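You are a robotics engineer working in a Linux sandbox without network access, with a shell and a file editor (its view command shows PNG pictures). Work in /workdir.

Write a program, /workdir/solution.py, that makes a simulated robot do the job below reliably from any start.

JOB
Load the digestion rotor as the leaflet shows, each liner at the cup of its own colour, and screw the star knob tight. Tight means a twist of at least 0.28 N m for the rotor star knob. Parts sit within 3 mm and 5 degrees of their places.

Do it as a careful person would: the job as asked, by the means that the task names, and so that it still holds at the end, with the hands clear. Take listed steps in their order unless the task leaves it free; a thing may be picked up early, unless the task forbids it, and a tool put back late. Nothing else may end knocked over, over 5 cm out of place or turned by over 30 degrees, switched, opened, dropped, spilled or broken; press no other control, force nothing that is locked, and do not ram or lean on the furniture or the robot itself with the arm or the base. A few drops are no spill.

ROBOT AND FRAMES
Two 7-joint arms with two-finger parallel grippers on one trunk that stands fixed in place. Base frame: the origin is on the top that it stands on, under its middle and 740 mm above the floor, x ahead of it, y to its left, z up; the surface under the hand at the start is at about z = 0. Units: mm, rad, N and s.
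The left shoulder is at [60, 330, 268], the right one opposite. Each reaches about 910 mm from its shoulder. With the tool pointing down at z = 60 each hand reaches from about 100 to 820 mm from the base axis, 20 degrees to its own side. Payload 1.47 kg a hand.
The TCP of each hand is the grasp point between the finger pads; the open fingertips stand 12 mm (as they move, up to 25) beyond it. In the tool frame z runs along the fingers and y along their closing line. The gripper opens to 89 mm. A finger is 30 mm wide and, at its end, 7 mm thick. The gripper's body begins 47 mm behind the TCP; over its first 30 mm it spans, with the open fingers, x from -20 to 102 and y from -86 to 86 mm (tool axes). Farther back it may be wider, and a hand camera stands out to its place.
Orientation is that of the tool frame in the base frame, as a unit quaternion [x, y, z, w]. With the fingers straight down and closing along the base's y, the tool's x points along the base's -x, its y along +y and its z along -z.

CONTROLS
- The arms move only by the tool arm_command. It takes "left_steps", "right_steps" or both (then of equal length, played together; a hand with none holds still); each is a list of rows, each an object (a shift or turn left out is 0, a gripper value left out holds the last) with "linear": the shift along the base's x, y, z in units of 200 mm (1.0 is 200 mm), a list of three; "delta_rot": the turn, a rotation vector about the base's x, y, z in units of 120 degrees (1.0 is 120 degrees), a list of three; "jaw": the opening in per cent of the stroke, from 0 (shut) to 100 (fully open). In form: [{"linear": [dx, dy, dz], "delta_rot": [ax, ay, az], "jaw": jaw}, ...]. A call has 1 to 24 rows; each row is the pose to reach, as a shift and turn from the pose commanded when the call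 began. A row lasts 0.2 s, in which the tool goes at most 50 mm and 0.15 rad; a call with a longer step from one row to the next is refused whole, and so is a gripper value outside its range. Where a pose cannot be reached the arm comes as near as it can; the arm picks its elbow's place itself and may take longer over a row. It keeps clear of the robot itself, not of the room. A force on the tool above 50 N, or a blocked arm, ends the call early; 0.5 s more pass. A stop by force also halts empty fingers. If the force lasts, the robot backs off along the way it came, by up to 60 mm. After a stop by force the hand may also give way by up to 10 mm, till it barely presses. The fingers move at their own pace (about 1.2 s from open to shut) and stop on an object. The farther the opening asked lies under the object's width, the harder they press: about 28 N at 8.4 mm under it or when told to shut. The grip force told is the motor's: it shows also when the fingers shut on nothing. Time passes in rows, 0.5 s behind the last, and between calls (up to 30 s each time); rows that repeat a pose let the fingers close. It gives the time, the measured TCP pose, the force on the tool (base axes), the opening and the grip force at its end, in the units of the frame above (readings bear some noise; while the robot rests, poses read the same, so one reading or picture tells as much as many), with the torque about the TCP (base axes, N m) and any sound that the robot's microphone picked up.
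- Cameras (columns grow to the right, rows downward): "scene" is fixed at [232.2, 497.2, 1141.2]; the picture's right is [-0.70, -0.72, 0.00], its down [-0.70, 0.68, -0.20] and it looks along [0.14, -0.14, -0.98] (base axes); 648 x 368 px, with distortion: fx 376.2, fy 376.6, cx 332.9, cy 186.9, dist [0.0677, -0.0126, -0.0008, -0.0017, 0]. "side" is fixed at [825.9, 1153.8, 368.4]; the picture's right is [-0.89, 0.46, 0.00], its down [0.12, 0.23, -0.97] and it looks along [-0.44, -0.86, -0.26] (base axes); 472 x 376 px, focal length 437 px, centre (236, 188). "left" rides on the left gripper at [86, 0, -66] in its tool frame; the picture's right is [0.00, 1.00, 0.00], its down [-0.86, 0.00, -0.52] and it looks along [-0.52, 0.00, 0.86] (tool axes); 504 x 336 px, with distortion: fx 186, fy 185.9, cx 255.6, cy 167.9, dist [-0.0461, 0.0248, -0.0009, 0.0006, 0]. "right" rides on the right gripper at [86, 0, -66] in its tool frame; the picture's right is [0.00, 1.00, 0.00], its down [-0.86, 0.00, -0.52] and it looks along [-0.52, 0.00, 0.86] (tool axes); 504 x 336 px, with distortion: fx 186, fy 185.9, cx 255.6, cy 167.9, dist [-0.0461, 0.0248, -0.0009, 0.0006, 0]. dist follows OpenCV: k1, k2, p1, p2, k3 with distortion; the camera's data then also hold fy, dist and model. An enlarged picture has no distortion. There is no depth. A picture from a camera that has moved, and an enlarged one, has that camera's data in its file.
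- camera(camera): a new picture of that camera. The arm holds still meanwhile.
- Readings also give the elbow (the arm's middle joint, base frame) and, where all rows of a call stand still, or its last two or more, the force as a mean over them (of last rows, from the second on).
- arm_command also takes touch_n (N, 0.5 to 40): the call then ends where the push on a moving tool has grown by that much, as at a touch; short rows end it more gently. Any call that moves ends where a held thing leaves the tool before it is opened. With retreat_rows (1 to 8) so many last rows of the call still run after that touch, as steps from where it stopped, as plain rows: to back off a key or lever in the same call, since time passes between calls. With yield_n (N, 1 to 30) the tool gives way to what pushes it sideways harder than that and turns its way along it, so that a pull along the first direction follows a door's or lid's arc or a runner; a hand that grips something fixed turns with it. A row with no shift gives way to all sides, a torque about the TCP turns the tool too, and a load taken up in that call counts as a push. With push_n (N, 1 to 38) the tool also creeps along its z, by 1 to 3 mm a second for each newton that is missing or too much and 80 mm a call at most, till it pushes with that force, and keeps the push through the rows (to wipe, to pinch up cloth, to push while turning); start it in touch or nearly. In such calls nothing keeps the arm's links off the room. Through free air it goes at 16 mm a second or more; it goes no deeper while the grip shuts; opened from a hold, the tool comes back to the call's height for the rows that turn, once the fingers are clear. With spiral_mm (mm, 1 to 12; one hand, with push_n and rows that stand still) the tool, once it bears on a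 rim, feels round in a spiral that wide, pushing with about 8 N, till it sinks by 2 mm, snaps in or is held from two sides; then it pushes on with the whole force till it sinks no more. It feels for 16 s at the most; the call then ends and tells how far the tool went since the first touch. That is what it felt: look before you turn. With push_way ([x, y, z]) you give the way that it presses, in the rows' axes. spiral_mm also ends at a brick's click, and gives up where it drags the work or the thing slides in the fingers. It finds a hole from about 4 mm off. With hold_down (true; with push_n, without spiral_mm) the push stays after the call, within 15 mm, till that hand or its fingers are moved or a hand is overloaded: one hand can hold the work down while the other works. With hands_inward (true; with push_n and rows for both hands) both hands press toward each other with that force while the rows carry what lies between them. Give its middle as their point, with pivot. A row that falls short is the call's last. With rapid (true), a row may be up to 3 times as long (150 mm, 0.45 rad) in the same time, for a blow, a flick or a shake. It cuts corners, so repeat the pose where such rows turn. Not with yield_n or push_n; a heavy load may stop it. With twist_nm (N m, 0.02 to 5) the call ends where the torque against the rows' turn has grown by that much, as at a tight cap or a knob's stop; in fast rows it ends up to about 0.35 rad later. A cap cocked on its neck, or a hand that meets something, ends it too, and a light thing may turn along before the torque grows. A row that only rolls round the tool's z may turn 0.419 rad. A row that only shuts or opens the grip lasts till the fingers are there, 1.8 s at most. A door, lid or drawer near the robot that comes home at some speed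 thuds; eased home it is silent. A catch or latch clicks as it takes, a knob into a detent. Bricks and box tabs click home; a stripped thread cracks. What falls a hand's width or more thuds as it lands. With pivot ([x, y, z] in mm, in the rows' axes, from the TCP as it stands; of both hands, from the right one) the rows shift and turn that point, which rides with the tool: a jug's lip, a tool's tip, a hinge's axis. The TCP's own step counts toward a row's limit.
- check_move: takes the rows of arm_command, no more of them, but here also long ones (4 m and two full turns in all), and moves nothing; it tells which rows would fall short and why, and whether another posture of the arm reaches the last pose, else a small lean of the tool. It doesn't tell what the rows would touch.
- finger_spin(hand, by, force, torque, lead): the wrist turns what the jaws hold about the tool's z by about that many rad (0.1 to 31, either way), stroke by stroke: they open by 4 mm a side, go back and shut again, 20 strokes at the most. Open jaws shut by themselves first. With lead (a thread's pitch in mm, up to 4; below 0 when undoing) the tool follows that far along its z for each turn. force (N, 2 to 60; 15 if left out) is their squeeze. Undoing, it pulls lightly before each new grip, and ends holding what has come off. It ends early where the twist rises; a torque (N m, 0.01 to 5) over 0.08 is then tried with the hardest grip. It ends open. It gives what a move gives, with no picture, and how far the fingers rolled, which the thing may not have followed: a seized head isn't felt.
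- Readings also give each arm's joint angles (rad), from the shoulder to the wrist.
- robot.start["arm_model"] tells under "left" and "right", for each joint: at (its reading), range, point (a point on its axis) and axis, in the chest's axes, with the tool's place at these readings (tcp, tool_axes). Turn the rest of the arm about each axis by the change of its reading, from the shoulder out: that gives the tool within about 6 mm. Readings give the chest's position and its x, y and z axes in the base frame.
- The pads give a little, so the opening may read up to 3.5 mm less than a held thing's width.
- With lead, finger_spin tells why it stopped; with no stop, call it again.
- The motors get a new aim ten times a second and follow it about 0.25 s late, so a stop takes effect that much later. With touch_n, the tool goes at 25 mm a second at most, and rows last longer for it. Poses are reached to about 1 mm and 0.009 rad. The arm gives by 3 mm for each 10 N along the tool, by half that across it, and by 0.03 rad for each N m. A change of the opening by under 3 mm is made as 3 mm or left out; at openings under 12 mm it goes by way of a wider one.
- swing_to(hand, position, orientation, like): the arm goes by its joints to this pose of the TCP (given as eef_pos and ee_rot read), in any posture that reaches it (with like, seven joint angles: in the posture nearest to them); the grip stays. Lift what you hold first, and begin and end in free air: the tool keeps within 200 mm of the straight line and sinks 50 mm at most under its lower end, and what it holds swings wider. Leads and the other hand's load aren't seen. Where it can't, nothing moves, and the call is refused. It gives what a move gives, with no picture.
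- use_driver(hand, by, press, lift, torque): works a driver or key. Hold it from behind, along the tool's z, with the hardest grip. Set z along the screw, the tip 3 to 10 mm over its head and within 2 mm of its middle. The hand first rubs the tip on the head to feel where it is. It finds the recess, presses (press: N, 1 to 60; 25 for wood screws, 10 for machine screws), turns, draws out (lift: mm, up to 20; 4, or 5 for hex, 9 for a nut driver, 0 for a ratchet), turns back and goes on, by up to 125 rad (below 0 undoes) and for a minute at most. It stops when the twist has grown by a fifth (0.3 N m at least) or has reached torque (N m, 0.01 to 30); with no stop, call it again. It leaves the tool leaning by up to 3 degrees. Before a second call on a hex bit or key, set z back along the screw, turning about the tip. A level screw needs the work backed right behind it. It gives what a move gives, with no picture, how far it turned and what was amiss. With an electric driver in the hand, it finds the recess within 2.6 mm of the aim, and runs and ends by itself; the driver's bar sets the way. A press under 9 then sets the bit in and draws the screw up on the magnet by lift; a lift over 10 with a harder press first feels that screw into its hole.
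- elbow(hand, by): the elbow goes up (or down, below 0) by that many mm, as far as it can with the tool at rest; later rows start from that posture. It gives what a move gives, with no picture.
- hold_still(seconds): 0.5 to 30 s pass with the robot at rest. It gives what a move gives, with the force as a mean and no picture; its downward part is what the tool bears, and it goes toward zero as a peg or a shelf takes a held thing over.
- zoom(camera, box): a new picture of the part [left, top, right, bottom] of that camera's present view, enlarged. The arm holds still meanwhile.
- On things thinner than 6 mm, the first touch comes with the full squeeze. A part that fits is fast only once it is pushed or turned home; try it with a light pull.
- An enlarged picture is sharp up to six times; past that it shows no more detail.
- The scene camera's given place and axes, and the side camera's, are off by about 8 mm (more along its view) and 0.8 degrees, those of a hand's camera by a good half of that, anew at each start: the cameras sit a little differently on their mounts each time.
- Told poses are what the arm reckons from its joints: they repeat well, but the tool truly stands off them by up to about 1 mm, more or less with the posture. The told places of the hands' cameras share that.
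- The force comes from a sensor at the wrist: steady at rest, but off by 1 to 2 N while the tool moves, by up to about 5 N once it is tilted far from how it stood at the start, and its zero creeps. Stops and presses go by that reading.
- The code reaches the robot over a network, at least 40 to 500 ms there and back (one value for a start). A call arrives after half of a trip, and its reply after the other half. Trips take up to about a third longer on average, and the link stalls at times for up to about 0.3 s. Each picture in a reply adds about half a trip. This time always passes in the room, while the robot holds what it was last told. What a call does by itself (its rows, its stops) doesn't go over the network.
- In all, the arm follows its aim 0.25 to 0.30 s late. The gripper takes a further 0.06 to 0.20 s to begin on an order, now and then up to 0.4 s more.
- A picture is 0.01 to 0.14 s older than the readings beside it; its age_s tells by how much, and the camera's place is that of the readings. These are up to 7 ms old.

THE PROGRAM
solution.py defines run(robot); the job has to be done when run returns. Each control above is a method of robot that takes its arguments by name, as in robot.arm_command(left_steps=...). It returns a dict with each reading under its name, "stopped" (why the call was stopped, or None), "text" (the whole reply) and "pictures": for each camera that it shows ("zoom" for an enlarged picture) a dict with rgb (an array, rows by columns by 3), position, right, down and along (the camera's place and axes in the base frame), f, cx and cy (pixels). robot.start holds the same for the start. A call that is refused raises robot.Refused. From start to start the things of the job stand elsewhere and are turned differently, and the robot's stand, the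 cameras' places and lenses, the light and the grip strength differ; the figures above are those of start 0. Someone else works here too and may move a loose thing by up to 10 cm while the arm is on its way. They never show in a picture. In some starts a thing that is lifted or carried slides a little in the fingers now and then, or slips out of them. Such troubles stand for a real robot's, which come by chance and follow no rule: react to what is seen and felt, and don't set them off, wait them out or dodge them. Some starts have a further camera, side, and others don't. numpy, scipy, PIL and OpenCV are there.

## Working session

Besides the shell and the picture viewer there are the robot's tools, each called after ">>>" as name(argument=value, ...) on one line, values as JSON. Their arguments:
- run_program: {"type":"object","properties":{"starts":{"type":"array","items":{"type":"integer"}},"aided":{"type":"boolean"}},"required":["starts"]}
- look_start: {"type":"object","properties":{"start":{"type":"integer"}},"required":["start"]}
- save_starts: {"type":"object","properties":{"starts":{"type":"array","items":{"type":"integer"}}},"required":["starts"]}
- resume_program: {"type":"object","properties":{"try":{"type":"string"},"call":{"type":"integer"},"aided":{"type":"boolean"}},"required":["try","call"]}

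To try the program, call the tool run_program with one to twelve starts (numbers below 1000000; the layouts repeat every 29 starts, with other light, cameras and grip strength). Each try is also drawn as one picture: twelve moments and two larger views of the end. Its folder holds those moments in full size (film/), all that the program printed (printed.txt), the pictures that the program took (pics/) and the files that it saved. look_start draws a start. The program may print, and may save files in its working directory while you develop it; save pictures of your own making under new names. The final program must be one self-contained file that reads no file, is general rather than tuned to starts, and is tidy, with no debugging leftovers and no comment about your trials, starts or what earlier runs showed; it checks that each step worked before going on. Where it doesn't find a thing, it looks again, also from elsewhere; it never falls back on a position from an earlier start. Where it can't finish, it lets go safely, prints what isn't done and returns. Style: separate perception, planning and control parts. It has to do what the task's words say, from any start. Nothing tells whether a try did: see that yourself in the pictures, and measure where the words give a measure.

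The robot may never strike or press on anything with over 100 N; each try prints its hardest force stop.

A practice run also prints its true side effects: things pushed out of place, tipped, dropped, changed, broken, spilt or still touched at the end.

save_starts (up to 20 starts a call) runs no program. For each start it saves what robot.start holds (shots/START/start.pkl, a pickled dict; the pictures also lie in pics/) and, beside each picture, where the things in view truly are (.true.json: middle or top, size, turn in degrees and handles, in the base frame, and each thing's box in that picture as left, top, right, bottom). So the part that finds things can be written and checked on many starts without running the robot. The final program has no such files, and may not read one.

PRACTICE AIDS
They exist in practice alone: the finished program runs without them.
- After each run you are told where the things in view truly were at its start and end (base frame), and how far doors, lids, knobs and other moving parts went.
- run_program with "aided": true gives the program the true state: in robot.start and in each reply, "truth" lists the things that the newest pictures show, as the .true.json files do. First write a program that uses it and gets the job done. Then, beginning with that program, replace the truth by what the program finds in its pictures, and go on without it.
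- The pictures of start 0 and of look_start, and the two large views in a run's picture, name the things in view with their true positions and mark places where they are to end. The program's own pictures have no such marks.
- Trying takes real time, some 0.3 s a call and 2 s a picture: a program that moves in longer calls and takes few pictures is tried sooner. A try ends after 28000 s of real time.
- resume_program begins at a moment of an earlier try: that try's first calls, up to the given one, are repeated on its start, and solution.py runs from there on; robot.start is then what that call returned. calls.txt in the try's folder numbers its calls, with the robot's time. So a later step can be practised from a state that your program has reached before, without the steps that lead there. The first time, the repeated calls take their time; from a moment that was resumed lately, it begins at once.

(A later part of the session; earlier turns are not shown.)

```bash
cd /workdir && sed -n 346,660p src/i_job.py
```

```text
        depths = GRIPS[seat.kind].depths
        styles = [(12 * abs(lean) + 9 * depths.index(depth), lean, depth) for lean in np.radians(LEANS) for depth in depths]
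        for cost, lean, depth in sorted(styles, key=lambda style: style[0]):
            if any(plan.worth > max(11 - cost, 0) for plan in plans):
                break
            for part in parts:
                picks = self.untried_first(pick_poses(hand.arm, room, part, lean, depth))
                for worth, tool in picks[:3 if part.kind is CROSS else 1]:
                    upright = abs(lean) < (0.01 if part.kind is KNOB else 0.6)
                    puts = self.put_options(hand, room, seat, tool.inverse() @ part.pose) if upright else []
                    worth = (min(worth, puts[0][0]) if puts else worth - 45) - cost - 4 * self.bench.hands.index(hand)
                    plans.append(Plan(worth, hand, part, tool, bool(puts)))
        return plans

    def best_plan(self, seat, parts):
        """The best way to take one of these parts, with the arm nearer to the rotor if that does well; or None."""
        plans = []
        for hand in self.bench.hands:
            if not any(plan.worth > GOOD_PLAN for plan in plans):
                plans += self.plans(hand, seat, parts)
        return max(plans, key=lambda plan: plan.worth, default=None)

    def fetch(self, seat):
        """Takes a part for a seat, setting it aside first where no grip would do for both taking and seating."""
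        bench = self.bench
        for _ in range(3):
            bench.search(lambda: any(map(seat.takes, bench.loose)))
            parts = list(filter(seat.takes, bench.loose))
            if not parts:
                raise Unfinished(f"no part was found for the {seat}")
            plan = self.best_plan(seat, parts)
            if plan is None:
                raise Unfinished(f"the part for the {seat} is out of reach")
            log("choice", plan.hand.side, plan.worth, plan.direct)
            if plan.hand is not self.hand:
                bench.take_over(plan.hand)
            self.pick(plan.part, plan.tool)
            if plan.direct:
                return
            self.set_aside(seat)
        raise Trouble("no grip was found that can seat the part")

    def pick(self, part, tool):
        bench, hand, grip = self.bench, self.hand, GRIPS[part.kind]
        planned = part.pose
        self.tried.append(tool)
        hand.set_gap(grip.width + PICK_SPARE)
        hand.travel(tool.raised(OVER_PARTS), bench.room())
        bench.review(hand.picture())
        if part not in bench.loose:
            raise Trouble("the part is no longer where it was")
        tool = part.pose @ planned.inverse() @ tool if part.kind.period else tool.shifted(part.pose.p - planned.p)
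        log("pick", part.kind.name, part.colour, part.pose.p, "moved", part.pose.p - planned.p, part.score, polar(hand.arm, tool))
        if not best_descents(hand.arm, bench.room().without(part), [tool], grip.width + PICK_SPARE, OVER_PARTS):
            raise Trouble("the way down to the part is not free")
        self.grip(part, tool)
        bench.loose.remove(part)
        hand.follow([straight(hand.tool, tool.raised(12), 6.0), straight(tool.raised(12), tool.raised(OVER_PARTS), 30.0)])
        self.check_grip()

    def grip(self, part, tool):
        """Comes down on a part from straight above and closes on it."""
        hand, grip = self.hand, GRIPS[part.kind]
        hand.check_way(tool)
        hand.move(tool.raised(hand.tool.p[2] - tool.p[2]))
        if hand.feel_down(tool, touch=5.0):
            raise Trouble("the fingers met something on the way down")
        hand.set_gap(grip.width - 10)
        log("gripped", hand.gap, hand.read("finger_force"), hand.tool.p - tool.p, hand.read("contact_force"))
        if not hand.grips(part.kind):
            raise Trouble("the fingers did not close on the part")
        hold = hand.tool.inverse() @ part.pose
        hand.held = replace(part, pose=Pose(hold.p * [1, 0, 1], hold.R))

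    def check_grip(self):
        if not self.hand.grips(self.hand.held.kind):
            raise Trouble("the part has left the fingers")

    def free_spot(self, seat):
        """A tool pose that stands the held part on the table, where a better grip is to be had if there is such a spot."""
        bench, hand = self.bench, self.hand
        kind, room = hand.held.kind, bench.room()
        spots = np.array([(a + b) / 2 for a, b in itertools.combinations_with_replacement(bench.table, 2)]) * [1, 1, 0]
        worth = np.minimum(room.distance(spots + 10 * UP) - kind.radius, 70)
        worth -= 0.2 * np.maximum(np.abs(level_distance(spots, hand.arm.shoulder) - 390) - 120, 0)
        tried, tools = [], []
        for spot in spots[np.argsort(-worth)]:
            if len(tried) < 15 and all(level_distance(spot, other) > 50 for other in tried):
                tried.append(spot)
                for _, tool in put_poses(hand.arm, room, kind, hand.held.pose, Pose.standing(*spot[:2]), OVER_PARTS)[:1]:
                    tools.append(tool)
                    plan = self.best_plan(seat, carried(tool, [hand.held]))
                    if plan is not None and plan.direct:
                        return tool
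        if not tools:
            raise Unfinished(f"there is no free spot to set the {kind.name} down")
        return tools[0]

    def set_aside(self, seat):
        """Stands the held part on the table."""
        bench, hand = self.bench, self.hand
        tool = self.free_spot(seat)
        place = tool @ hand.held.pose
        hand.travel(tool.raised(OVER_PARTS), bench.room())
        self.measure_held(hand.close_up(thing_skin(hand.load)))
        tool = place @ hand.held.pose.inverse()
        hand.move(tool.raised(15), 25.0)
        hand.feel_down(tool.raised(-4), [tool.p[2]])
        bench.loose.append(replace(hand.held, pose=Pose.standing(*place.p[:2], yaw=place.yaw)))
        hand.release()
        hand.move(tool.raised(OVER_PARTS), 30.0)

    # ---- Seating a part

    def measure_held(self, picture):
        hand = self.hand
        self.check_grip()
        seen = find_held(picture, hand.load, hand.tool, [fingers(hand.tool, hand.gap)])
        change = hand.held.pose.inverse() @ hand.tool.inverse() @ seen.pose
        log("held", seen.score, "shift", change.p, "turn", Rotation.from_matrix(change.R).as_rotvec(degrees=True), "gap", hand.gap)
        debug_picture(picture, [seen], [fingers(hand.tool, hand.gap)], "held")
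        if seen.score < SURE:
            raise Trouble("the part in the fingers could not be made out")
        hand.held = replace(hand.held, pose=hand.tool.inverse() @ seen.pose)

    def measure(self, picture, thing, slack):
        screens = self.bench.screens(thing)
        seen = fit_pose(picture, settle(picture, thing, screens, 4.5), screens, slack)
        log("measure", thing.kind.name, seen.score, "shift", seen.pose.p - thing.pose.p, "top", seen.top - thing.top, "tilt", np.degrees(seen.pose.tilt))
        debug_picture(picture, [seen], screens, "measure")
        if seen.score < 0.7 * SURE:
            raise RotorInDoubt(f"the {thing.kind.name} is not where it was")
        return seen

    def aim(self, seat, place, whole):
        """Measures the held part and its seat in one picture; returns the part's pose when seated."""
        bench, hand = self.bench, self.hand
        below = replace(seat, kind=SUPPORTS.get(seat.kind))
        support = bench.rotor if whole or below not in bench.loaded else bench.assembly()[below]
        picture = hand.close_up(np.vstack([thing_skin(hand.load), thing_skin(support)]))
        self.measure_held(picture)
        seen = self.measure(picture, support, STANDING if support is bench.rotor else LEANING)
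        if support is bench.rotor:
            bench.rotor = replace(seen, pose=Pose.standing(*seen.pose.p, yaw=seen.pose.yaw))
            middle = bench.rotor.pose.place(seat.pose.p)
        else:
            middle = seen.top + (seat.pose.p[2] - seat.rim) * UP
            ideal = (bench.rotor.pose.place(seat.pose.p) - middle) * [1, 1, 0]
            middle += ideal * min(0.4 / np.linalg.norm(ideal), 1.0)
        yaw = place.yaw - (wrap(place.yaw - bench.rotor.pose.yaw, np.pi / 2) if seat.kind is CROSS else 0)
        return Pose.standing(*middle, yaw=yaw)

    def insert(self, seat):
        bench, hand = self.bench, self.hand
        options = self.put_options(hand, bench.room(), seat, hand.held.pose)
        if not options:
            self.set_aside(seat)
            raise Trouble("this grip can't seat the part")
        if seat.kind is KNOB:
            options.sort(key=lambda option: -min(hand.arm.roll(option[1]), 2.1) - min(option[0], 8))
        tool = options[0][1]
        self.tried.append(tool)
        log("put", seat, options[0][0], polar(hand.arm, tool))
        place = tool @ hand.held.pose
        hand.travel(tool.raised(seat.hover - place.p[2]), bench.room())
        place = self.aim(seat, place, whole=True)
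        hover = min(seat.hover, seat.rim + (55 if seat.kind is CROSS else 35)) - place.p[2]
        for _ in range(3):
            hand.move(place.raised(hover) @ hand.held.pose.inverse(), 25.0)
            place = self.aim(seat, place, whole=False)
            log("  off", hand.load.pose.p - place.p, np.degrees(hand.load.pose.tilt), hand.read("joint angles"))
            if level_distance(hand.load.pose.p, place.p) < 1.5 and hand.load.pose.tilt < 0.03:
                break
        tool = place @ hand.held.pose.inverse()
        hand.check_way(tool.raised(seat.let_go(hand.held.pose)))
        rim = tool.p[2] + seat.rim - seat.pose.p[2]
        hand.move(tool.raised(rim - tool.p[2] + 8), 15.0)
        edges = [rim, tool.p[2]] + {CROSS: [tool.p[2] + 15], KNOB: [rim - 5]}.get(seat.kind, [])
        free = THREAD_LENGTH if seat.kind is KNOB else seat.let_go(hand.held.pose)
        for touch in (4.0, 7.0, 10.0):
            touched = hand.feel_down(tool.raised(free - (0.0 if seat.kind is LINER and free > 2 else 5.0)), edges, touch)
            self.check_grip()
            if hand.tool.p[2] < tool.p[2] + free + 1.5 or hand.read("contact_force")[2] > 6:
                break
        if seat.kind is KNOB:
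            hand.twist(max(free_turns(hand.arm, bench.room(), hand.tool)[1] * KNOB_STEP, -4.5), push_n=5.0)
        short = hand.tool.p[2] - tool.p[2] - free
        log("  down", touched, "short", short, hand.tool.p - tool.p, hand.read("contact_force"), hand.gap)
        if short > (1.5 if seat.kind is KNOB else 4.0):
            hand.move(hand.tool.raised(hover - free - short), 10.0)
            raise Trouble(f"the part stopped {short:.0f} mm short of its seat")
        if not touched and not free:
            hand.move(hand.tool.raised(hover - short), 10.0)
            raise RotorInDoubt("the part did not meet its seat")
        pose = hand.load.pose.raised(-free if seat.kind is LINER else 0.0)
        bench.loaded[seat] = replace(hand.held, pose=bench.rotor.pose.inverse() @ pose)
        hand.release()
        hand.move(hand.tool.raised(max(70.0, OVER_ROTOR + 25 - hand.tool.p[2])), 20.0)

    def sight(self, seat):
        """Measures a loaded part from where the hand is or, failing that, from other sides."""
        bench, hand = self.bench, self.hand
        for _ in itertools.chain([None], bench.visit(bench.assembly()[seat].pose.p, 265.0)):
            part = bench.assembly()[seat]
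            with suppress(Trouble):
                picture = hand.close_up(thing_skin(part))
                seen = self.measure_knob(picture, part) if seat.kind is KNOB else self.measure(picture, part, LEANING)
                bench.loaded[seat] = replace(seen, pose=bench.rotor.pose.inverse() @ seen.pose)
                return seen
        return None

    def inspect(self, seat):
        """Checks that a part sits in its place, and takes it out again if not."""
        bench, hand = self.bench, self.hand
        part = self.sight(seat)
        if part is None:
            bench.lost.append(bench.assembly()[seat])
            del bench.loaded[seat]
            raise Trouble("the part is not in its seat")
        log("  seated", seat, bench.loaded[seat].pose.p - seat.pose.p, np.degrees(part.pose.tilt))
        if seat.kind is KNOB or seat.holds(bench.loaded[seat]):
            return
        room = bench.room().cleared(part.pose.p, SLEEVE, LINER, part.kind)
        for lean in np.radians(LEANS):
            for _, tool in pick_poses(hand.arm, room, part, lean, GRIPS[part.kind].depths[-1])[:1]:
                rise = seat.hover - part.pose.p[2]
                hand.set_gap(GRIPS[part.kind].width + RELEASE_SPARE)
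                hand.travel(tool.raised(rise), bench.room())
                self.grip(part, tool)
                del bench.loaded[seat]
                hand.move(tool.raised(rise), 8.0)
                raise Trouble("the part sat off its place")
        raise Unfinished(f"the {seat} sits off its place")

    # ---- The knob

    def measure_knob(self, picture, knob):
        """The knob on the spindle, at any height of the thread and any turn."""
        screens = self.bench.screens(knob)
        guesses = [replace(knob, pose=Pose.standing(*knob.pose.p[:2], SEAT_HEIGHTS[KNOB] + height))
                   for height in np.arange(0, THREAD_LENGTH + 1, 1.5)]
        seen = max((settle(picture, guess, screens, 1.0, any_yaw=True) for guess in guesses), key=lambda thing: thing.score)
        seen = fit_pose(picture, replace(seen, pose=Pose(np.append(knob.pose.p[:2], seen.pose.p[2]), seen.pose.R)), screens, ON_SPINDLE)
        log("measure knob", seen.score, seen.pose.p - knob.pose.p, seen.pose.p[2], seen.pose.yaw)
        debug_picture(picture, [seen], screens, "knob")
        if seen.score < 0.7 * SURE:
            raise Trouble("the knob could not be made out")
        return seen

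    def tighten(self):
        """Runs the knob down its thread, stroke by stroke, and tightens it; returns the twist."""
        bench, hand, seat = self.bench, self.hand, Seat(KNOB)
        knob = self.sight(seat)
        if knob is None:
            raise Trouble("the knob is not to be seen on the spindle")
        room = bench.room().cleared(knob.pose.p, KNOB)
        grips = pick_poses(hand.arm, room, knob, 0.0, 13.0, rise=70.0)
        if not grips:
            raise Unfinished("the knob is out of the hand's reach")
        wrench = Wrench(hand, grips[0][1], *free_turns(hand.arm, room, grips[0][1]))
        log("wrench", wrench.first, wrench.last, knob.pose.p[2])
        hand.set_gap(GRIPS[KNOB].width + PICK_SPARE)
        hand.travel(wrench.tool.raised(70), bench.room())
        hand.move(wrench.tool.raised(25), 25.0)
        if hand.feel_down(wrench.tool, touch=5.0):
            raise Trouble("the fingers met something on the way down")
        twist, left = 0.0, knob.pose.p[2] - seat.pose.p[2]
        for _ in range(80):
            if wrench.run(slowly=left - wrench.sunk < 2.0):
                twist = wrench.tighten(AIMED_TWIST)
            if twist >= LEAST_TWIST or wrench.sunk > left + 4.0:
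                break
        hand.set_gap(GRIPS[KNOB].width + PICK_SPARE)
        hand.move(hand.tool.raised(70), 20.0)
        if twist < LEAST_TWIST:
            raise Trouble("the knob did not come tight")
        return twist

    def recover(self, rotor_in_doubt):
        """Gets the hand back into free air, and the knowledge of the table up to date."""
        bench, hand = self.bench, self.hand
        if hand.held and not hand.grips(hand.held.kind):
            bench.lost.append(replace(hand.held, pose=Pose.standing(*hand.load.pose.p[:2])))
            hand.held = None
            log("lost at", hand.tool.p, hand.gap)
            debug_picture(hand.picture(), [], [], "lost")
        if hand.held is None:
            hand.set_gap(max(hand.gap + 6, 50))
        lowest = hand.tool.place(hand.skin())[:, 2].min()
        with suppress(Trouble):
            if lowest < OVER_PARTS:
                hand.move(hand.tool.raised(OVER_PARTS - lowest), 20.0)
        bench.review(hand.picture())
        if rotor_in_doubt and bench.check_rotor():
            self.checked.clear()


def run(robot):
    bench = Bench(robot)
    try:
        bench.survey()
        log("parts", [(part.kind.name, part.colour, part.pose.p.round()[:2].tolist()) for part in bench.loose], bench.missing())
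        loader = Loader(bench)
        loader.work()
        print(f"knob tightened to {loader.twist:.2f} N m")
        loader.sight(Seat(KNOB))
        log("final knob", bench.loaded[Seat(KNOB)].pose.p)
        bench.hand.move(bench.hand.tool.raised(80))
    except Unfinished as reason:
        print("Not done:", reason)
```

```bash
cd /workdir && cat src/b_perception.py
```

```text
# ======================================================================================
# Perception
# ======================================================================================

class Picture:
    """A picture with its camera. `mount` is that camera's correction (turn, shift), shared by its pictures."""

    def __init__(self, shot, mount=None):
        self.rgb = shot["rgb"]
        self.size = np.array(self.rgb.shape[1::-1])
        self.mount = np.zeros(6) if mount is None else mount
        u, _, v = np.linalg.svd(np.column_stack([shot["right"], shot["down"], shot["along"]]))
        self.told = Pose(np.asarray(shot["position"], float), u @ v)
        self.focal = np.array([shot["f"], shot.get("fy", shot["f"])])
        self.centre = np.array([shot["cx"], shot["cy"]]) - 0.5
        self.dist = shot.get("dist")
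        self._maps = {}

    @property
    def pose(self):
        return self.told @ Pose(self.mount[3:], spin(self.mount[:3]))

    def project(self, points):
        """Pixel places of points; what lies behind or far beside the camera lands outside the picture."""
        pose = self.pose
        local = (points - pose.p) @ pose.R
        ray = local[..., :2] / np.maximum(local[..., 2:], 1e-3)
        if self.dist is not None:
            k1, k2, p1, p2, k3 = self.dist
            x, y = ray[..., 0], ray[..., 1]
            r2 = np.minimum(x * x + y * y, 3.0)
            gain = 1 + r2 * (k1 + r2 * (k2 + r2 * k3))
            ray = np.stack([x * gain + 2 * p1 * x * y + p2 * (r2 + 2 * x * x),
                            y * gain + 2 * p2 * x * y + p1 * (r2 + 2 * y * y)], axis=-1)
        return np.clip(ray * self.focal + self.centre, -3e4, 3e4)

    def inside(self, pixels, border=1.0):
        return np.all((pixels >= border) & (pixels <= self.size - 1 - border), axis=-1)

    def scale(self, point):
        """Pixels per mm at a point."""
        pose = self.pose
        return self.focal[0] / max((point - pose.p) @ pose.R[:, 2], 1.0)

    def smooth(self, sigma):
        """The picture, blurred by about sigma pixels, on a logarithmic scale."""
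        key = "smooth", round(np.log2(max(sigma, 0.7)) * 2)
        if key not in self._maps:
            blurred = cv2.GaussianBlur(self.rgb.astype(np.float32), (0, 0), 2 ** (key[1] / 2))
            self._maps[key] = np.log(blurred + 20)
        return self._maps[key]

    def edge_directions(self, sigma):
        """Per pixel, cosine and sine of twice the edge normal's angle, fading where there is only grain."""
        key = "edges", round(np.log2(max(sigma, 0.7)) * 2)
        if key not in self._maps:
            image = self.smooth(sigma)
            gx, gy = cv2.Scharr(image, -1, 1, 0) / 32, cv2.Scharr(image, -1, 0, 1) / 32
            xx, yy, xy = (gx * gx).sum(2), (gy * gy).sum(2), (gx * gy).sum(2)
            grain = max(6 * np.quantile((xx + yy)[::4, ::4], 0.35), (0.02 / 2 ** (key[1] / 2)) ** 2)
            self._maps[key] = np.dstack([xx - yy, 2 * xy]) / (xx + yy + grain)[..., None]
        return self._maps[key]

    def colour(self, points):
        """The median colour at these points, or None if most of them are out of view."""
        pixels = self.project(points)
        seen = self.inside(pixels)
        return np.median(sample(self.rgb, pixels[seen]), axis=0) if seen.mean() >= 0.5 else None


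def sample(image, pixels):
    """Interpolated values of an image at pixel places of any shape; 0 outside."""
    flat = pixels.reshape(-1, 2).astype(np.float32)
    padded = np.concatenate([flat, np.zeros((-len(flat) % 512, 2), np.float32)]).reshape(-1, 512, 2)
    values = cv2.remap(image, padded, None, cv2.INTER_LINEAR)
    return values.reshape(-1, *image.shape[2:])[:len(flat)].reshape(pixels.shape[:-1] + image.shape[2:])


def hue_and_saturation(rgb):
    hsv = cv2.cvtColor(np.asarray(rgb, np.float32).reshape(1, -1, 3) / 255, cv2.COLOR_RGB2HSV)
    hsv = hsv.reshape(np.shape(rgb))
    return hsv[..., 0], hsv[..., 1]


def hue_gaps(hue):
    """How far a hue lies from each of the four marking colours, in degrees."""
    return np.abs(wrap(np.asarray(hue)[..., None] - np.array(list(HUES.values())), 360.0))


# ---- The leaflet and the rotor, from afar ---------------------------------------------

LEAFLET_STEP = 12.0
LEAFLET_PRINT = (  # the dark patches of its face: across, up, half width, half height, darkness
    (-150, 172, 43, 24, 1.0), (-150, 205, 8, 25, 0.7), (-52, 170, 42, 22, 0.4), (-52, 205, 33, 26, 0.8),
    (50, 170, 40, 22, 0.4), (50, 205, 30, 26, 0.35), (152, 170, 37, 22, 0.4), (152, 205, 28, 26, 0.25),
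    (-152, 42, 37, 30, 0.4), (-152, 88, 30, 14, 0.9), (-52, 22, 52, 16, 0.45), (-52, 76, 19, 15, 1.2),
    (52, 48, 46, 28, 1.0), (52, 85, 36, 34, 1.0), (152, 68, 45, 45, 1.1), (-70, 288, 135, 11, 0.5),
    (-17, 128, 12, 10, 1.0))


def leaflet_pattern():
    """Sample places across and up the leaflet's face, and how light it is at each."""
    across = np.arange(-LEAFLET_WIDTH / 2, LEAFLET_WIDTH / 2 - 1, LEAFLET_STEP) + LEAFLET_STEP / 2
    up = np.arange(0, LEAFLET_LENGTH - 1, LEAFLET_STEP) + LEAFLET_STEP / 2
    light = np.zeros((len(up), len(across)))
    for u, v, half_u, half_v, darkness in LEAFLET_PRINT:
        reach = np.hypot((across[None] - u) / (half_u + 3), (up[:, None] - v) / (half_v + 3))
        light = np.minimum(light, -darkness * np.clip((1.15 - reach) / 0.4, 0, 1))
    return across, up, light


def leaflet_face(pose, across, up):
    """Points on the face of a leaflet whose x runs along its foot and whose y points to the wall."""
    slope = np.array([0.0, np.sin(LEAFLET_LEAN), np.cos(LEAFLET_LEAN)])
    return pose.place(up[:, None, None] * slope + across[None, :, None] * np.array([1.0, 0.0, 0.0]))


def leaflet_likeness(pictures, points, patterns, windows):
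    """Evidence for each pattern (a column, with its window) in each set of face points (a row)."""
    total = 0.0
    for picture in pictures:
        pixels = picture.project(points)
        seen = picture.inside(pixels).astype(np.float32)
        sigma = 4 * picture.focal[0] / max(picture.pose.p[2] - 100, 200)
        light = sample(picture.smooth(sigma)[..., 1].copy(), pixels) * seen
        count = np.maximum(seen @ windows, 1.0)
        light_sum, pattern_sum = light @ windows, seen @ patterns
        joint = light @ patterns - light_sum * pattern_sum / count
        light_spread = light ** 2 @ windows - light_sum ** 2 / count + count * 0.01
        pattern_spread = seen @ patterns ** 2 - pattern_sum ** 2 / count + 1.0
        total = total + np.maximum(joint, 0) ** 2 / (light_spread * pattern_spread) * count / windows.sum(0)
    return total


def refine_leaflet(pictures, guess):
    across, up, light = leaflet_pattern()
    pattern = light.reshape(-1, 1)

    def moved(x):
        return Pose(guess.p + [x[0], x[1], 0], turn(x[2] / 200) @ guess.R)

    def cost(x):
        points = leaflet_face(moved(x), across, up).reshape(1, -1, 3)
        return -leaflet_likeness(pictures, points, pattern, np.ones_like(pattern)).item()

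    best = minimize(cost, np.zeros(3), method="Nelder-Mead",
                    options={"initial_simplex": np.vstack([np.zeros(3), 8 * np.eye(3)]), "xatol": 0.5, "fatol": 1e-3})
    return moved(best.x), -best.fun


def find_leaflet(pictures):
    """The pose of the leaflet's foot and the evidence for it, searched all over the table."""
    across, up, light = leaflet_pattern()
    strip = np.arange(-900, 901, LEAFLET_STEP)
    shifts = len(strip) - len(across) + 1
    patterns, windows = np.zeros((2, len(up), len(strip), shifts), np.float32)
    for i in range(shifts):
        patterns[:, i:i + len(across), i], windows[:, i:i + len(across), i] = light, 1
    patterns, windows = patterns.reshape(-1, shifts), windows.reshape(-1, shifts)
    distances = np.arange(100, 850, 18.0)
    found = []
    for yaw in np.radians(np.arange(-180, 1, 6.0)):
        feet = [Pose(distance * turn(yaw)[:, 1], turn(yaw)) for distance in distances]
        points = np.array([leaflet_face(foot, strip, up).reshape(-1, 3) for foot in feet], np.float32)
        evidence = leaflet_likeness(pictures, points, patterns, windows)
        i, j = np.unravel_index(evidence.argmax(), evidence.shape)
        found.append((evidence[i, j], feet[i].shifted((strip[j] - across[0]) * feet[i].R[:, 0])))
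    found.sort(key=lambda item: -item[0])
    return max((refine_leaflet(pictures, pose) for _, pose in found[:4]), key=lambda item: item[1])


def table_grid(centre, reach, step, height):
    axis = np.arange(-reach, reach + step / 2, step)
    x, y = np.meshgrid(centre[0] + axis, centre[1] + axis)
    return np.dstack([x, y, np.full_like(x, height)])


def ring_kernel(step, *rings):
    """A filter that adds up the weighted means over rings, each given as (inner, outer, weight)."""
    half = int(max(ring[1] for ring in rings) / step) + 1
    radius = np.hypot(*np.mgrid[-half:half + 1, -half:half + 1]) * step
    kernel = np.zeros_like(radius)
    for inner, outer, weight in rings:
        cover = np.clip(np.minimum(radius - inner if inner else step, outer - radius) / step + 0.5, 0, 1)
        kernel += weight * cover / cover.sum()
    return kernel.astype(np.float32)


def find_rotor(picture, centre, reach):
    """The rotor, by its four coloured cups: its pose, their colours in turn, and a score up to 1."""
    step = 3.0 if reach > 150 else 1.5
    grid = table_grid(centre, reach + PLATE_RADIUS, step, CUP_TOP - 4)
    hue, saturation = hue_and_saturation(sample(picture.rgb, picture.project(grid)))
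    members = np.clip((saturation[..., None] - 0.22) / 0.2, 0, 1) * np.clip(2 - hue_gaps(hue) / [12, 10, 30, 20], 0, 1)
    kernel = ring_kernel(step, (CUP_INNER - 1, CUP_OUTER, 1.0), (0, 9, -0.5), (36, 42, -1.0))
    rings = cv2.filter2D(members.astype(np.float32), -1, kernel)
    any_ring = np.maximum(rings.max(2), 0)
    best = (-1.0,)
    for yaw in np.radians(np.arange(0, 90, step)):
        offsets = np.rint(CUP_CIRCLE / step * toward(yaw + np.arange(4) * np.pi / 2)[:, :2]).astype(int)
        total = sum(np.roll(any_ring, (-dy, -dx), (0, 1)) for dx, dy in offsets)
        row, column = np.unravel_index(total.argmax(), total.shape)
        if total[row, column] > best[0]:
            best = total[row, column], yaw, row, column, offsets
    _, yaw, row, column, offsets = best
    match = rings[(row + offsets[:, 1]) % len(rings), (column + offsets[:, 0]) % len(rings)]
    cups, colours = linear_sum_assignment(-match)
    pose = Pose.standing(*grid[row, column, :2], yaw=yaw)
    return pose, [list(HUES)[i] for i in colours], match[cups, colours].mean()
```

```bash
cd /workdir && cat src/c_outline.py
```

```text
# ---- Outlines, and their fit to a picture ---------------------------------------------

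def arc(radius, z, count, centre=(0.0, 0.0), middle=0.0, span=2 * np.pi):
    """Points and tangents along a level arc."""
    angles = middle + ((np.arange(count) + 0.5) / count - 0.5) * span
    return radius * toward(angles) + [centre[0], centre[1], z], toward(angles + np.pi / 2)


def flanks(radius, bottom, top, count, eye):
    """Points and tangents along the two silhouette lines of an upright cylinder."""
    aside = np.arccos(min(radius / max(np.hypot(eye[0], eye[1]), 1e-6), 1.0))
    feet = radius * toward(heading(eye) + np.array([aside, -aside]))
    points = (feet[:, None] + np.linspace(bottom, top, count)[:, None] * UP).reshape(-1, 3)
    return points, np.tile(UP, (len(points), 1))


def lobes(radius, depth, z, count):
    """Points and tangents round a five-lobed outline."""
    angles = np.arange(count) * 2 * np.pi / count
    radii = (radius + depth * np.cos(5 * angles))[:, None]
    tangents = radii * toward(angles + np.pi / 2) - 5 * depth * np.sin(5 * angles)[:, None] * toward(angles)
    return radii * toward(angles) + z * UP, tangents / np.linalg.norm(tangents, axis=1, keepdims=True)


RIMS = {SLEEVE: ((20.0, 84, 50), (17.5, 84, 50), (20.0, 0, 36), (17.5, 0, 36)),   # radius, height, points
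        LINER: ((16.0, 104, 46), (13.6, 104, 46), (16.0, 100.4, 24), (16.0, 85.4, 30), (15.6, 0, 36)),
        LID: ((17.6, 13, 50), (18.0, 8.5, 40), (9.0, 13, 32), (7.5, 28, 26), (12.3, 0, 36))}
FLANKS = {SLEEVE: ((20.0, 4, 80),), LINER: ((16.0, 6, 99),), LID: ((9.0, 14, 26), (12.5, 1, 7))}   # radius, bottom, top


def edges_of(kind, eye):
    """The edges of a thing in its own frame, hidden ones included, for a camera at `eye`."""
    quarters = np.arange(4) * np.pi / 2
    endwise = abs(unit(eye - kind.height / 2 * UP)[2])
    if kind in RIMS:
        spacing = (1.5 if kind is LID else 3.0) * (1 + 1.3 * endwise ** 2)
        return ([arc(radius, z, int(count * (0.35 + 0.65 * endwise))) for radius, z, count in RIMS[kind]]
                + [flanks(radius, bottom, top, int((top - bottom) / spacing) + 2, eye) for radius, bottom, top in FLANKS[kind]])
    if kind is CROSS:
        rings = [(angle, CUP_CIRCLE * toward(angle)) for angle in quarters]
        return ([arc(24.0, 30, 48), arc(5.4, 30, 24)] + [arc(9.7, 10, 16, centre) for _, centre in rings]
                + [arc(19.0, 10, 20, centre, angle, 4.6) for angle, centre in rings])
    if kind is KNOB:
        top = [lobes(20.2, 1.7, 21.3, 80), lobes(4.9, 0.4, 21.3, 25)]
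        return top if unit(eye)[2] > 0.5 else top + [lobes(20.2, 1.7, 7, 80), arc(10.0, 0, 30), flanks(20.2, 8, 20, 8, eye)]
    cups = [(centre, heading(eye - centre)) for centre in CUP_CIRCLE * toward(quarters)]
    return ([arc(PLATE_RADIUS, PLATE_TOP, 60), arc(PLATE_RADIUS, 0, 20, middle=heading(eye), span=2.0),
             arc(SPINDLE_TIP, SPINDLE_TOP, 24)]
            + [arc(CUP_OUTER, PLATE_TOP, 16, centre, facing, 2.6) for centre, facing in cups]
            + [arc(CUP_OUTER, CUP_TOP, 24, centre, facing + np.pi, 3.5) for centre, facing in cups]
            + [arc(CUP_INNER, CUP_TOP, 24, centre, facing, 3.5) for centre, facing in cups])


def hidden(points, eye, things, shrink=0.8):
    """Which points lie behind one of the things, seen from `eye`."""
    blocked = np.zeros(len(points), bool)
    for thing in things:
        back = thing.pose.inverse()
        start = back.place(points)
        ray = back.place(eye) - start
        rise = np.where(np.abs(ray[:, 2]) < 1e-6, 1e-6, ray[:, 2])
        for x, y, radius, bottom, top in thing.kind.solids:
            ends = (np.array([[bottom + shrink], [top - shrink]]) - start[:, 2]) / rise
            first, last = np.maximum(ends.min(0), 0), np.minimum(ends.max(0), 1)
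            offset = start[:, :2] - [x, y]
            nearest = np.clip(-(offset * ray[:, :2]).sum(1) / ((ray[:, :2] ** 2).sum(1) + 1e-9), first, last)
            blocked |= (first < last) & (np.linalg.norm(offset + nearest[:, None] * ray[:, :2], axis=1) < radius - shrink)
    return blocked


def outline(picture, thing, others):
    """The edge points and tangents of a thing that the camera can see, in the thing's frame."""
    eye = picture.pose.p
    points, tangents = map(np.vstack, zip(*edges_of(thing.kind, thing.pose.inverse().place(eye))))
    visible = ~hidden(thing.pose.place(points), eye, [thing, *others])
    return points[visible], tangents[visible]


def edge_normals(picture, pose, points, tangents):
    pixels = picture.project(pose.place(points))
    along = picture.project(pose.place(points + 0.2 * tangents)) - pixels
    along /= np.linalg.norm(along, axis=1, keepdims=True) + 1e-9
    return pixels, np.column_stack([-along[:, 1], along[:, 0]])


def outline_scores(picture, thing, others, shifts, step):
    """How well the picture's edges follow the thing's outline, up to 1, for each shift of the thing."""
    points, tangents = outline(picture, thing, others)
    if len(points) < 20:
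        return np.zeros(len(shifts))
    _, normals = edge_normals(picture, thing.pose, points, tangents)
    doubled = np.column_stack([normals[:, 0] ** 2 - normals[:, 1] ** 2, 2 * normals[:, 0] * normals[:, 1]])
    field_ = picture.edge_directions(0.5 * step * picture.scale(thing.pose.place(points.mean(0))))
    found = sample(field_, picture.project(thing.pose.place(points)[None] + shifts[:, None]))
    return (found * doubled).sum(2).mean(1)


def slide_to_fit(picture, thing, others, reach, step, turns=(np.eye(3),), axes=np.eye(3)[:2]):
    """The best place of a thing among shifts along two axes and turns about its middle."""
    steps = np.arange(-round(reach / step), round(reach / step) + 1) * step
    shifts = np.array(list(itertools.product(steps, steps))) @ axes
    middle, best = thing.middle, replace(thing, score=-1.0)
    for rotation in turns:
        turned = replace(thing, pose=Pose(middle + rotation @ (thing.pose.p - middle), rotation @ thing.pose.R))
        scores = outline_scores(picture, turned, others, shifts, step)
        if scores.max() > best.score:
            best = replace(turned, pose=turned.pose.shifted(shifts[scores.argmax()]), score=float(scores.max()))
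    return best


def settle(picture, thing, others, reach, any_yaw=False):
    """The place of a standing thing to about half a mm, from a guess within `reach`."""
    yaws = np.arange(0, thing.kind.period, 0.08) if any_yaw else np.linspace(-0.1, 0.1, 5)
    for step in (3.0, 1.5, 0.5)[int(reach < 10):]:
        thing = slide_to_fit(picture, thing, others, reach, step, [turn(yaw) for yaw in (yaws if thing.kind.period else [0])])
        reach, yaws = step, np.linspace(-0.06, 0.06, 7)
    return thing


def settle_at_any_depth(picture, thing, others, reach, depth):
    """Like settle, for a camera whose distance from the thing is in doubt by `depth`."""
    ray = unit(thing.pose.p - picture.pose.p)
    return max((settle(picture, replace(thing, pose=thing.pose.shifted(shift * ray)), others, reach)
                for shift in np.arange(-depth, depth + 1, 3.0)), key=lambda thing: thing.score)


def nearest_edges(picture, thing, others, width):
    """Outline points, each with the strongest edge within `width` mm of it, its normal, and pixels per mm."""
    points, tangents = outline(picture, thing, others)
    pixels, normals = edge_normals(picture, thing.pose, points, tangents)
    scale = picture.scale(thing.middle)
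    half = max(round(width * scale), 2) + 1
    across = np.arange(-half, half + 0.1, 0.5)
    profiles = sample(picture.smooth(0.8), pixels[:, None] + across[None, :, None] * normals[:, None])
    slopes = np.linalg.norm(profiles[:, 2:] - profiles[:, :-2], axis=2)
    peak, rows = slopes[:, 1:-1].argmax(1) + 1, np.arange(len(points))
    before, at, after = slopes[rows, peak - 1], slopes[rows, peak], slopes[rows, peak + 1]
    offsets = across[peak + 1] + 0.25 * (before - after) / np.minimum(before - 2 * at + after, -1e-9)
    good = picture.inside(pixels, half + 1) & (at >= before) & (at >= after) & (at > 0.025)
    return points[good], (pixels + offsets[:, None] * normals)[good], normals[good], scale


def robust_solve(residuals, x, slack, softness, rounds):
    """Gauss-Newton steps on residuals in mm with outliers played down; x is drawn to 0 by its slack."""
    for _ in range(rounds):
        r = residuals(x)
        if len(r) < 12:
            break
        jacobian = np.column_stack([(residuals(x + delta) - r) / 1e-4 for delta in 1e-4 * np.eye(len(x))])
        weights = 3.0 / (1 + (r / softness) ** 2)
        weighted = jacobian.T * weights
        x = x - np.linalg.solve(weighted @ jacobian + np.diag(slack ** -2), weighted @ r + x / slack ** 2)
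    return x


ON_TABLE = np.array([1e-4, 1e-4, 0.3, 20.0, 20.0, 1e-3])   # how far a pose may turn and shift, in its own axes
STANDING = np.array([1e-4, 1e-4, 0.3, 20.0, 20.0, 0.5])
LEANING = np.array([0.02, 0.02, 0.3, 20.0, 20.0, 1.0])
ON_SPINDLE = np.array([1e-4, 1e-4, 0.3, 0.3, 0.3, 20.0])
HELD = np.array([0.03, 0.03, 0.3, 20.0, 20.0, 20.0])
FREE = np.array([0.3, 0.3, 0.3, 20.0, 20.0, 20.0])
MOUNT_SLACK = np.array([0.01, 0.01, 0.01, 5.0, 5.0, 10.0])
POSTURE_SLACK = 0.3


def nudged(pose, x):
    return pose @ Pose(x[3:6], spin(x[:3]))


def fit_pose(picture, thing, others, slack):
    """The pose of a thing to a fraction of a pixel, from a guess within a mm."""
    x = np.zeros(6)
    slack = slack if thing.kind.period else slack * [1, 1, 1e-3, 1, 1, 1]
    for width in (1.2, 0.8, 0.5, 0.4):
        points, edges, normals, scale = nearest_edges(picture, replace(thing, pose=nudged(thing.pose, x)), others, width)

        def residuals(x):
            return ((picture.project(nudged(thing.pose, x).place(points)) - edges) * normals).sum(1) / scale

        x = robust_solve(residuals, x, slack, max(width / 3, 0.4 / scale), 2)
    thing = replace(thing, pose=nudged(thing.pose, x))
    return replace(thing, score=float(outline_scores(picture, thing, others, np.zeros((1, 3)), 0.5)[0]))


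def settle_freely(picture, part, others, reach):
    """The pose of a part that may lie any way and at any height, from a rough guess."""
    across = picture.pose.R.T[:2]
    for step in (4.0, 3.0, 2.0, 1.5, 1.0, 0.7):
        angle = step / np.hypot(part.kind.height / 2, part.kind.radius) * 1.5
        twists = (-angle, 0, angle) if part.kind.period else (0,)
        turns = [spin(part.pose.R @ vector) for vector in itertools.product((-angle, 0, angle), (-angle, 0, angle), twists)]
        ray = unit(part.middle - picture.pose.p)
        part = max((slide_to_fit(picture, replace(part, pose=part.pose.shifted(depth * ray)), others, reach, step, turns, across)
                    for depth in (-5 * step, 0, 5 * step)), key=lambda found: found.score)
        reach = step
    return fit_pose(picture, part, others, FREE)


def fit_mount(sightings, first, riders):
    """Corrects a camera's mount from pictures of one standing thing, each with the thing as it appears in it.

    `riders` are the things on it, in its frame. Returns the thing where it truly stands, and the median misfit of its edges in mm.
    """
    pictures = [picture for picture, _ in sightings]
    mount = pictures[0].mount
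    matches = [nearest_edges(picture, thing, carried(thing.pose, riders), 0.8) for picture, thing in sightings]
    slack = np.concatenate([ON_TABLE, MOUNT_SLACK, np.full(3 * len(pictures), POSTURE_SLACK)])
    x = np.zeros(len(slack))

    def poses(x):
        mount[:] = x[6:12]
        return [nudged(first.pose, x).shifted(shift) for shift in x[12:].reshape(-1, 3)]

    def residuals(x):
        return np.concatenate([((picture.project(pose.place(points)) - edges) * normals).sum(1) / scale
                               for picture, pose, (points, edges, normals, scale) in zip(pictures, poses(x), matches)])

    for softness in (20.0, 2.0, 0.5):
        x = robust_solve(residuals, x, slack, softness, 2)
    for width in (0.8, 0.5):
        matches = [nearest_edges(picture, replace(first, pose=pose), carried(pose, riders), width)
                   for picture, pose in zip(pictures, poses(x))]
        x = robust_solve(residuals, x, slack, width / 3, 2)
    misfit = float(np.median(np.abs(residuals(x))))
    return replace(first, pose=nudged(first.pose, x)), misfit


def find_loaded_rotor(picture, rotor, riders, colours):
    """The rotor with these things on it, which may have been shifted and turned since it was last seen."""
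    found = settle(picture, rotor, carried(rotor.pose, riders), 15.0)
    if found.score > 0.45:
        return found
    found = max(found, settle(picture, rotor, carried(rotor.pose, riders), 120.0, any_yaw=True), key=lambda thing: thing.score)
    votes = np.zeros(4)
    for cup, centre in enumerate(CUP_CIRCLE * toward(np.arange(4) * np.pi / 2)):
        points = found.pose.place(arc((CUP_OUTER + CUP_INNER) / 2, CUP_TOP, 36, centre)[0])
        points = points[~hidden(points, picture.pose.p, carried(found.pose, riders))]
        hue, saturation = hue_and_saturation(sample(picture.rgb, picture.project(np.vstack([points, found.top]))))
        for colour in hue_gaps(hue[saturation > 0.4]).argmin(1):
            votes[(cup - colours.index(list(HUES)[colour])) % 4] += 1
    return replace(found, pose=found.pose @ Pose.standing(0, 0, yaw=votes.argmax() * np.pi / 2))


def find_held(picture, part, tool, others):
    """A held part, which may have slid and turned between the pads since it was last seen."""
    best = fit_pose(picture, slide_to_fit(picture, part, others, 2.0, 0.5, axes=tool.R.T[[0, 2]]), others, HELD)
    if best.score < 0.8:
        twists = (-0.1, -0.05, 0.0, 0.05, 0.1) if part.kind is CROSS else (0.0,)
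        turns = [spin(tilt * tool.R[:, 1]) @ turn(twist) for tilt in np.linspace(-0.32, 0.32, 9) for twist in twists]
        other = slide_to_fit(picture, replace(part, pose=part.pose.raised(-10)), others, 18.0, 1.5, turns, tool.R.T[[0, 2]])
        turns = [spin(tilt * tool.R[:, 1]) for tilt in np.linspace(-0.06, 0.06, 7)]
        other = fit_pose(picture, slide_to_fit(picture, other, others, 2.5, 0.5, turns, tool.R.T[[0, 2]]), others, HELD)
        best = max(best, other, key=lambda thing: thing.score)
    return best


def shown_share(picture, thing, others):
    """The share of a thing's outline that is in the picture and behind none of the others."""
    points = outline(picture, thing, others)[0]
    return picture.inside(picture.project(thing.pose.place(points))).sum() / max(len(outline(picture, thing, [])[0]), 1)


# ---- Finding the loose parts ----------------------------------------------------------

DARK_MIDDLES = {  # each part shows a dark disc in a lighter ring: height, disc radius, ring radii, least contrast
    SLEEVE: (84, 15, 17.5, 21, 0.15), LINER: (104, 11, 13.5, 16.5, 0.1), LID: (19, 7, 12.5, 17, 0.2),
    KNOB: (18, 16, 26, 32, 0.25), CROSS: (8, 36, 78, 92, 0.1)}


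def band_colour(picture, liner, others):
    """The colour of a liner's band, or None where the picture doesn't show it."""
    eye = picture.pose.p
    near = heading(liner.pose.inverse().place(eye))
    points = liner.pose.place(np.vstack([arc(16.0, z, 7, middle=near, span=1.2)[0] for z in (90, 93, 96)]))
    points = points[~hidden(points, eye, [liner, *others])]
    rgb = picture.colour(points) if len(points) > 10 else None
    if rgb is None:
        return None
    hue, saturation = hue_and_saturation(rgb)
    gaps = hue_gaps(hue)
    return list(HUES)[gaps.argmin()] if saturation > 0.38 and gaps.min() < 25 else None


SURFACES = {  # rings (radius, height) on a part, by their colour
    SLEEVE: {"brown": ((20, 8), (20, 30), (20, 54), (20, 76), (18.7, 0), (18.7, 84))},
    LINER: {"white": ((16, 8), (16, 30), (16, 54), (16, 78), (8, 0)), "band": ((16, 90), (16, 96))},
    LID: {"white": ((15, 8), (15, 13), (18, 10.5), (12.5, 3), (7, 0)), "black": ((9, 19), (9, 24), (4, 28))},
    KNOB: {"black": ((14, 7), (14, 21), (6, 0), (21.5, 14))},
    CROSS: {"blue": ((15, 30), (15, 0), (24, 20))}}


def surface_match(picture, thing):
    """The share of a part's surface that has the right colour, for the colour that does worst."""
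    table = np.median(picture.rgb[::8, ::8].mean(2))
    shares = []
    for name, rings in SURFACES[thing.kind].items():
        points = thing.pose.place(np.vstack([arc(radius, z, 16)[0] for radius, z in rings]))
        facing = distance_to(thing, points + 2.4 * unit(points - picture.pose.p)) < -1.1
        pixels = picture.project(points[facing & ~hidden(points, picture.pose.p, [thing])])
        if picture.inside(pixels).sum() > 3:
            rgb = sample(picture.rgb, pixels[picture.inside(pixels)])
            (hue, saturation), light = hue_and_saturation(rgb), rgb.mean(1) / table
            right = {"brown": (12 < hue) & (hue < 44) & (saturation > 0.35), "white": (saturation < 0.25) & (light > 0.85),
                     "band": (hue_gaps(hue) < [14, 9, 25, 20]).any(1) & (saturation > 0.38), "black": light < 0.65,
                     "blue": (170 < hue) & (hue < 250) & (saturation > 0.15) & (light < 0.9)}
            shares.append(right[name].mean())
    return min(shares, default=0.0)


def coloured_like(picture, thing):
    """Whether a thing's surfaces have the colours of its kind."""
    def shade(radius, z):
        rgb = picture.colour(thing.pose.place(arc(radius, z, 24)[0]))
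        return (np.nan,) * 3 if rgb is None else (*hue_and_saturation(rgb), rgb.mean() + 5)

    if thing.toppled:
        return surface_match(picture, thing) > 0.5
    if thing.kind is SLEEVE:
        return any(12 < hue < 48 and saturation > 0.3 for hue, saturation, _ in (shade(18.7, 84), shade(15.0, 84)))
    if thing.kind is LINER:
        _, saturation, light = shade(14.8, 104)
        return saturation < 0.33 and light > 1.1 * shade(10.5, 104)[2] and light > 0.85 * shade(24, 104)[2]
    if thing.kind is LID:
        _, saturation, light = shade(15.0, 13)
        return saturation < 0.33 and light > 1.5 * shade(4.0, 28)[2] and light > 0.8 * shade(26, 0)[2]
    if thing.kind is KNOB:
        _, saturation, light = shade(12.0, 21)
        return saturation < 0.35 and 1.35 * light < shade(33, 10)[2]
    hue, saturation, light = shade(15.0, 30)
    return 170 < hue < 250 and saturation > 0.1 and 1.15 * light < shade(85, 0)[2]


def find_parts(picture, kinds, centre, reach, others, could_stand):
    """Parts of these kinds that stand on the table round `centre`, best first."""
    step, found = 2.5, []
    light = picture.smooth(0.6 * picture.scale(np.array([centre[0], centre[1], 50.0]))).mean(2)
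    for kind in kinds:
        height, disc, inner, outer, least = DARK_MIDDLES[kind]
        grid = table_grid(centre, reach + outer, step, height)
        pixels = picture.project(grid)
        contrast = cv2.filter2D(sample(light, np.clip(pixels, 0, picture.size - 1)), -1,
                                ring_kernel(step, (0, disc, -1.0), (inner, outer, 1.0)))
        peaks = (contrast == cv2.dilate(contrast, np.ones((9, 9)))) & (contrast > least) & picture.inside(pixels, 4)
        spots, strengths = grid[peaks], contrast[peaks]
        plausible = could_stand(spots * [1, 1, 0]) & ~hidden(spots, picture.pose.p, others)
        plausible &= level_distance(spots, centre) <= reach
        for spot in spots[plausible][np.argsort(-strengths[plausible])][:25]:
            part = Thing(kind, Pose.standing(spot[0], spot[1]))
            part = settle(picture, part, others, {CROSS: 21.0, KNOB: 7.5}.get(kind, 4.5), any_yaw=True)
            if part.score > 0.2 and coloured_like(picture, part):
                found.append(part)
    found.sort(key=lambda part: -part.score)
    eye, distinct = picture.pose.p, []
    for part in found:
        if not hidden(part.pose.place([part.kind.height * 0.9 * UP]), eye, distinct, -3.0)[0]:
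            distinct.append(replace(part, colour=band_colour(picture, part, others) if part.kind is LINER else None))
    return distinct



# ---- Finding parts that have fallen ---------------------------------------------------

RESTS = {  # how a part may lie on the table: tilt in degrees, height of its middle
    SLEEVE: ((90, 20), (90, 50)), LINER: ((90, 16), (90, 48)), LID: ((0, 26), (53, 17), (124, 14), (180, 14)),
    KNOB: ((0, 22), (90, 20), (180, 11)), CROSS: ((0, 22), (15, 30))}
PERCHES = tuple(itertools.product(range(0, 181, 30), (40, 90, 140, 185)))   # and on the rotor
TILE = 80.0


def tilted_turns(kind, tilt, step):
    """Orientations with this tilt, between which no point of a part moves by more than a few steps."""
    angle = 2.5 * step / np.hypot(kind.height / 2, kind.radius)
    azimuths = np.linspace(0, 2 * np.pi, int(2 * np.pi * np.sin(tilt) / angle) + 1, endpoint=False)
    twists = np.arange(0, kind.period, angle) if kind is CROSS else [0.0]
    return [turn(azimuth) @ spin([0.0, tilt, 0.0]) @ turn(twist) for azimuth in azimuths for twist in twists]


def find_fallen(picture, kind, centre, reach, rests, could_lie):
    """Rough poses of a part that lies round `centre` in one of these ways, best first."""
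    step = 4.0 if kind.height > 50 or kind is CROSS else 2.7
    shifts = table_grid((0, 0), TILE / 2 - step / 2, step, 0.0).reshape(-1, 3)
    tiles = table_grid(centre, TILE * (reach // TILE), TILE, 0.0).reshape(-1, 3)
    found = []
    for tile, (tilt, height) in itertools.product(tiles[level_distance(tiles, centre) <= reach], rests):
        middle = tile + height * UP
        free = shifts[picture.inside(picture.project(middle + shifts), 6) & could_lie(middle + shifts)]
        if len(free) == 0 or kind is SLEEVE and tilt > 90 or kind is CROSS and tilt > 60:
            continue
        for R in tilted_turns(kind, np.radians(tilt), step):
            part = Thing(kind, Pose(middle - R @ (kind.height / 2 * UP), R))
            scores = outline_scores(picture, part, [], free, step)
            found.append(replace(part, pose=part.pose.shifted(free[scores.argmax()]), score=float(scores.max())))
    found.sort(key=lambda part: -part.score)
    found = [replace(part, score=part.score * surface_match(picture, part)) for part in found[:600]]
    hints = []
    for part in sorted(found, key=lambda part: -part.score):
        alike = [hint for hint in hints if np.linalg.norm(hint.middle - part.middle) < 25]
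        if part.score > 0.17 and len(alike) < 2 and all(hint.pose.R[:, 2] @ part.pose.R[:, 2] < 0.85 for hint in alike):
            hints.append(part)
    return hints
```

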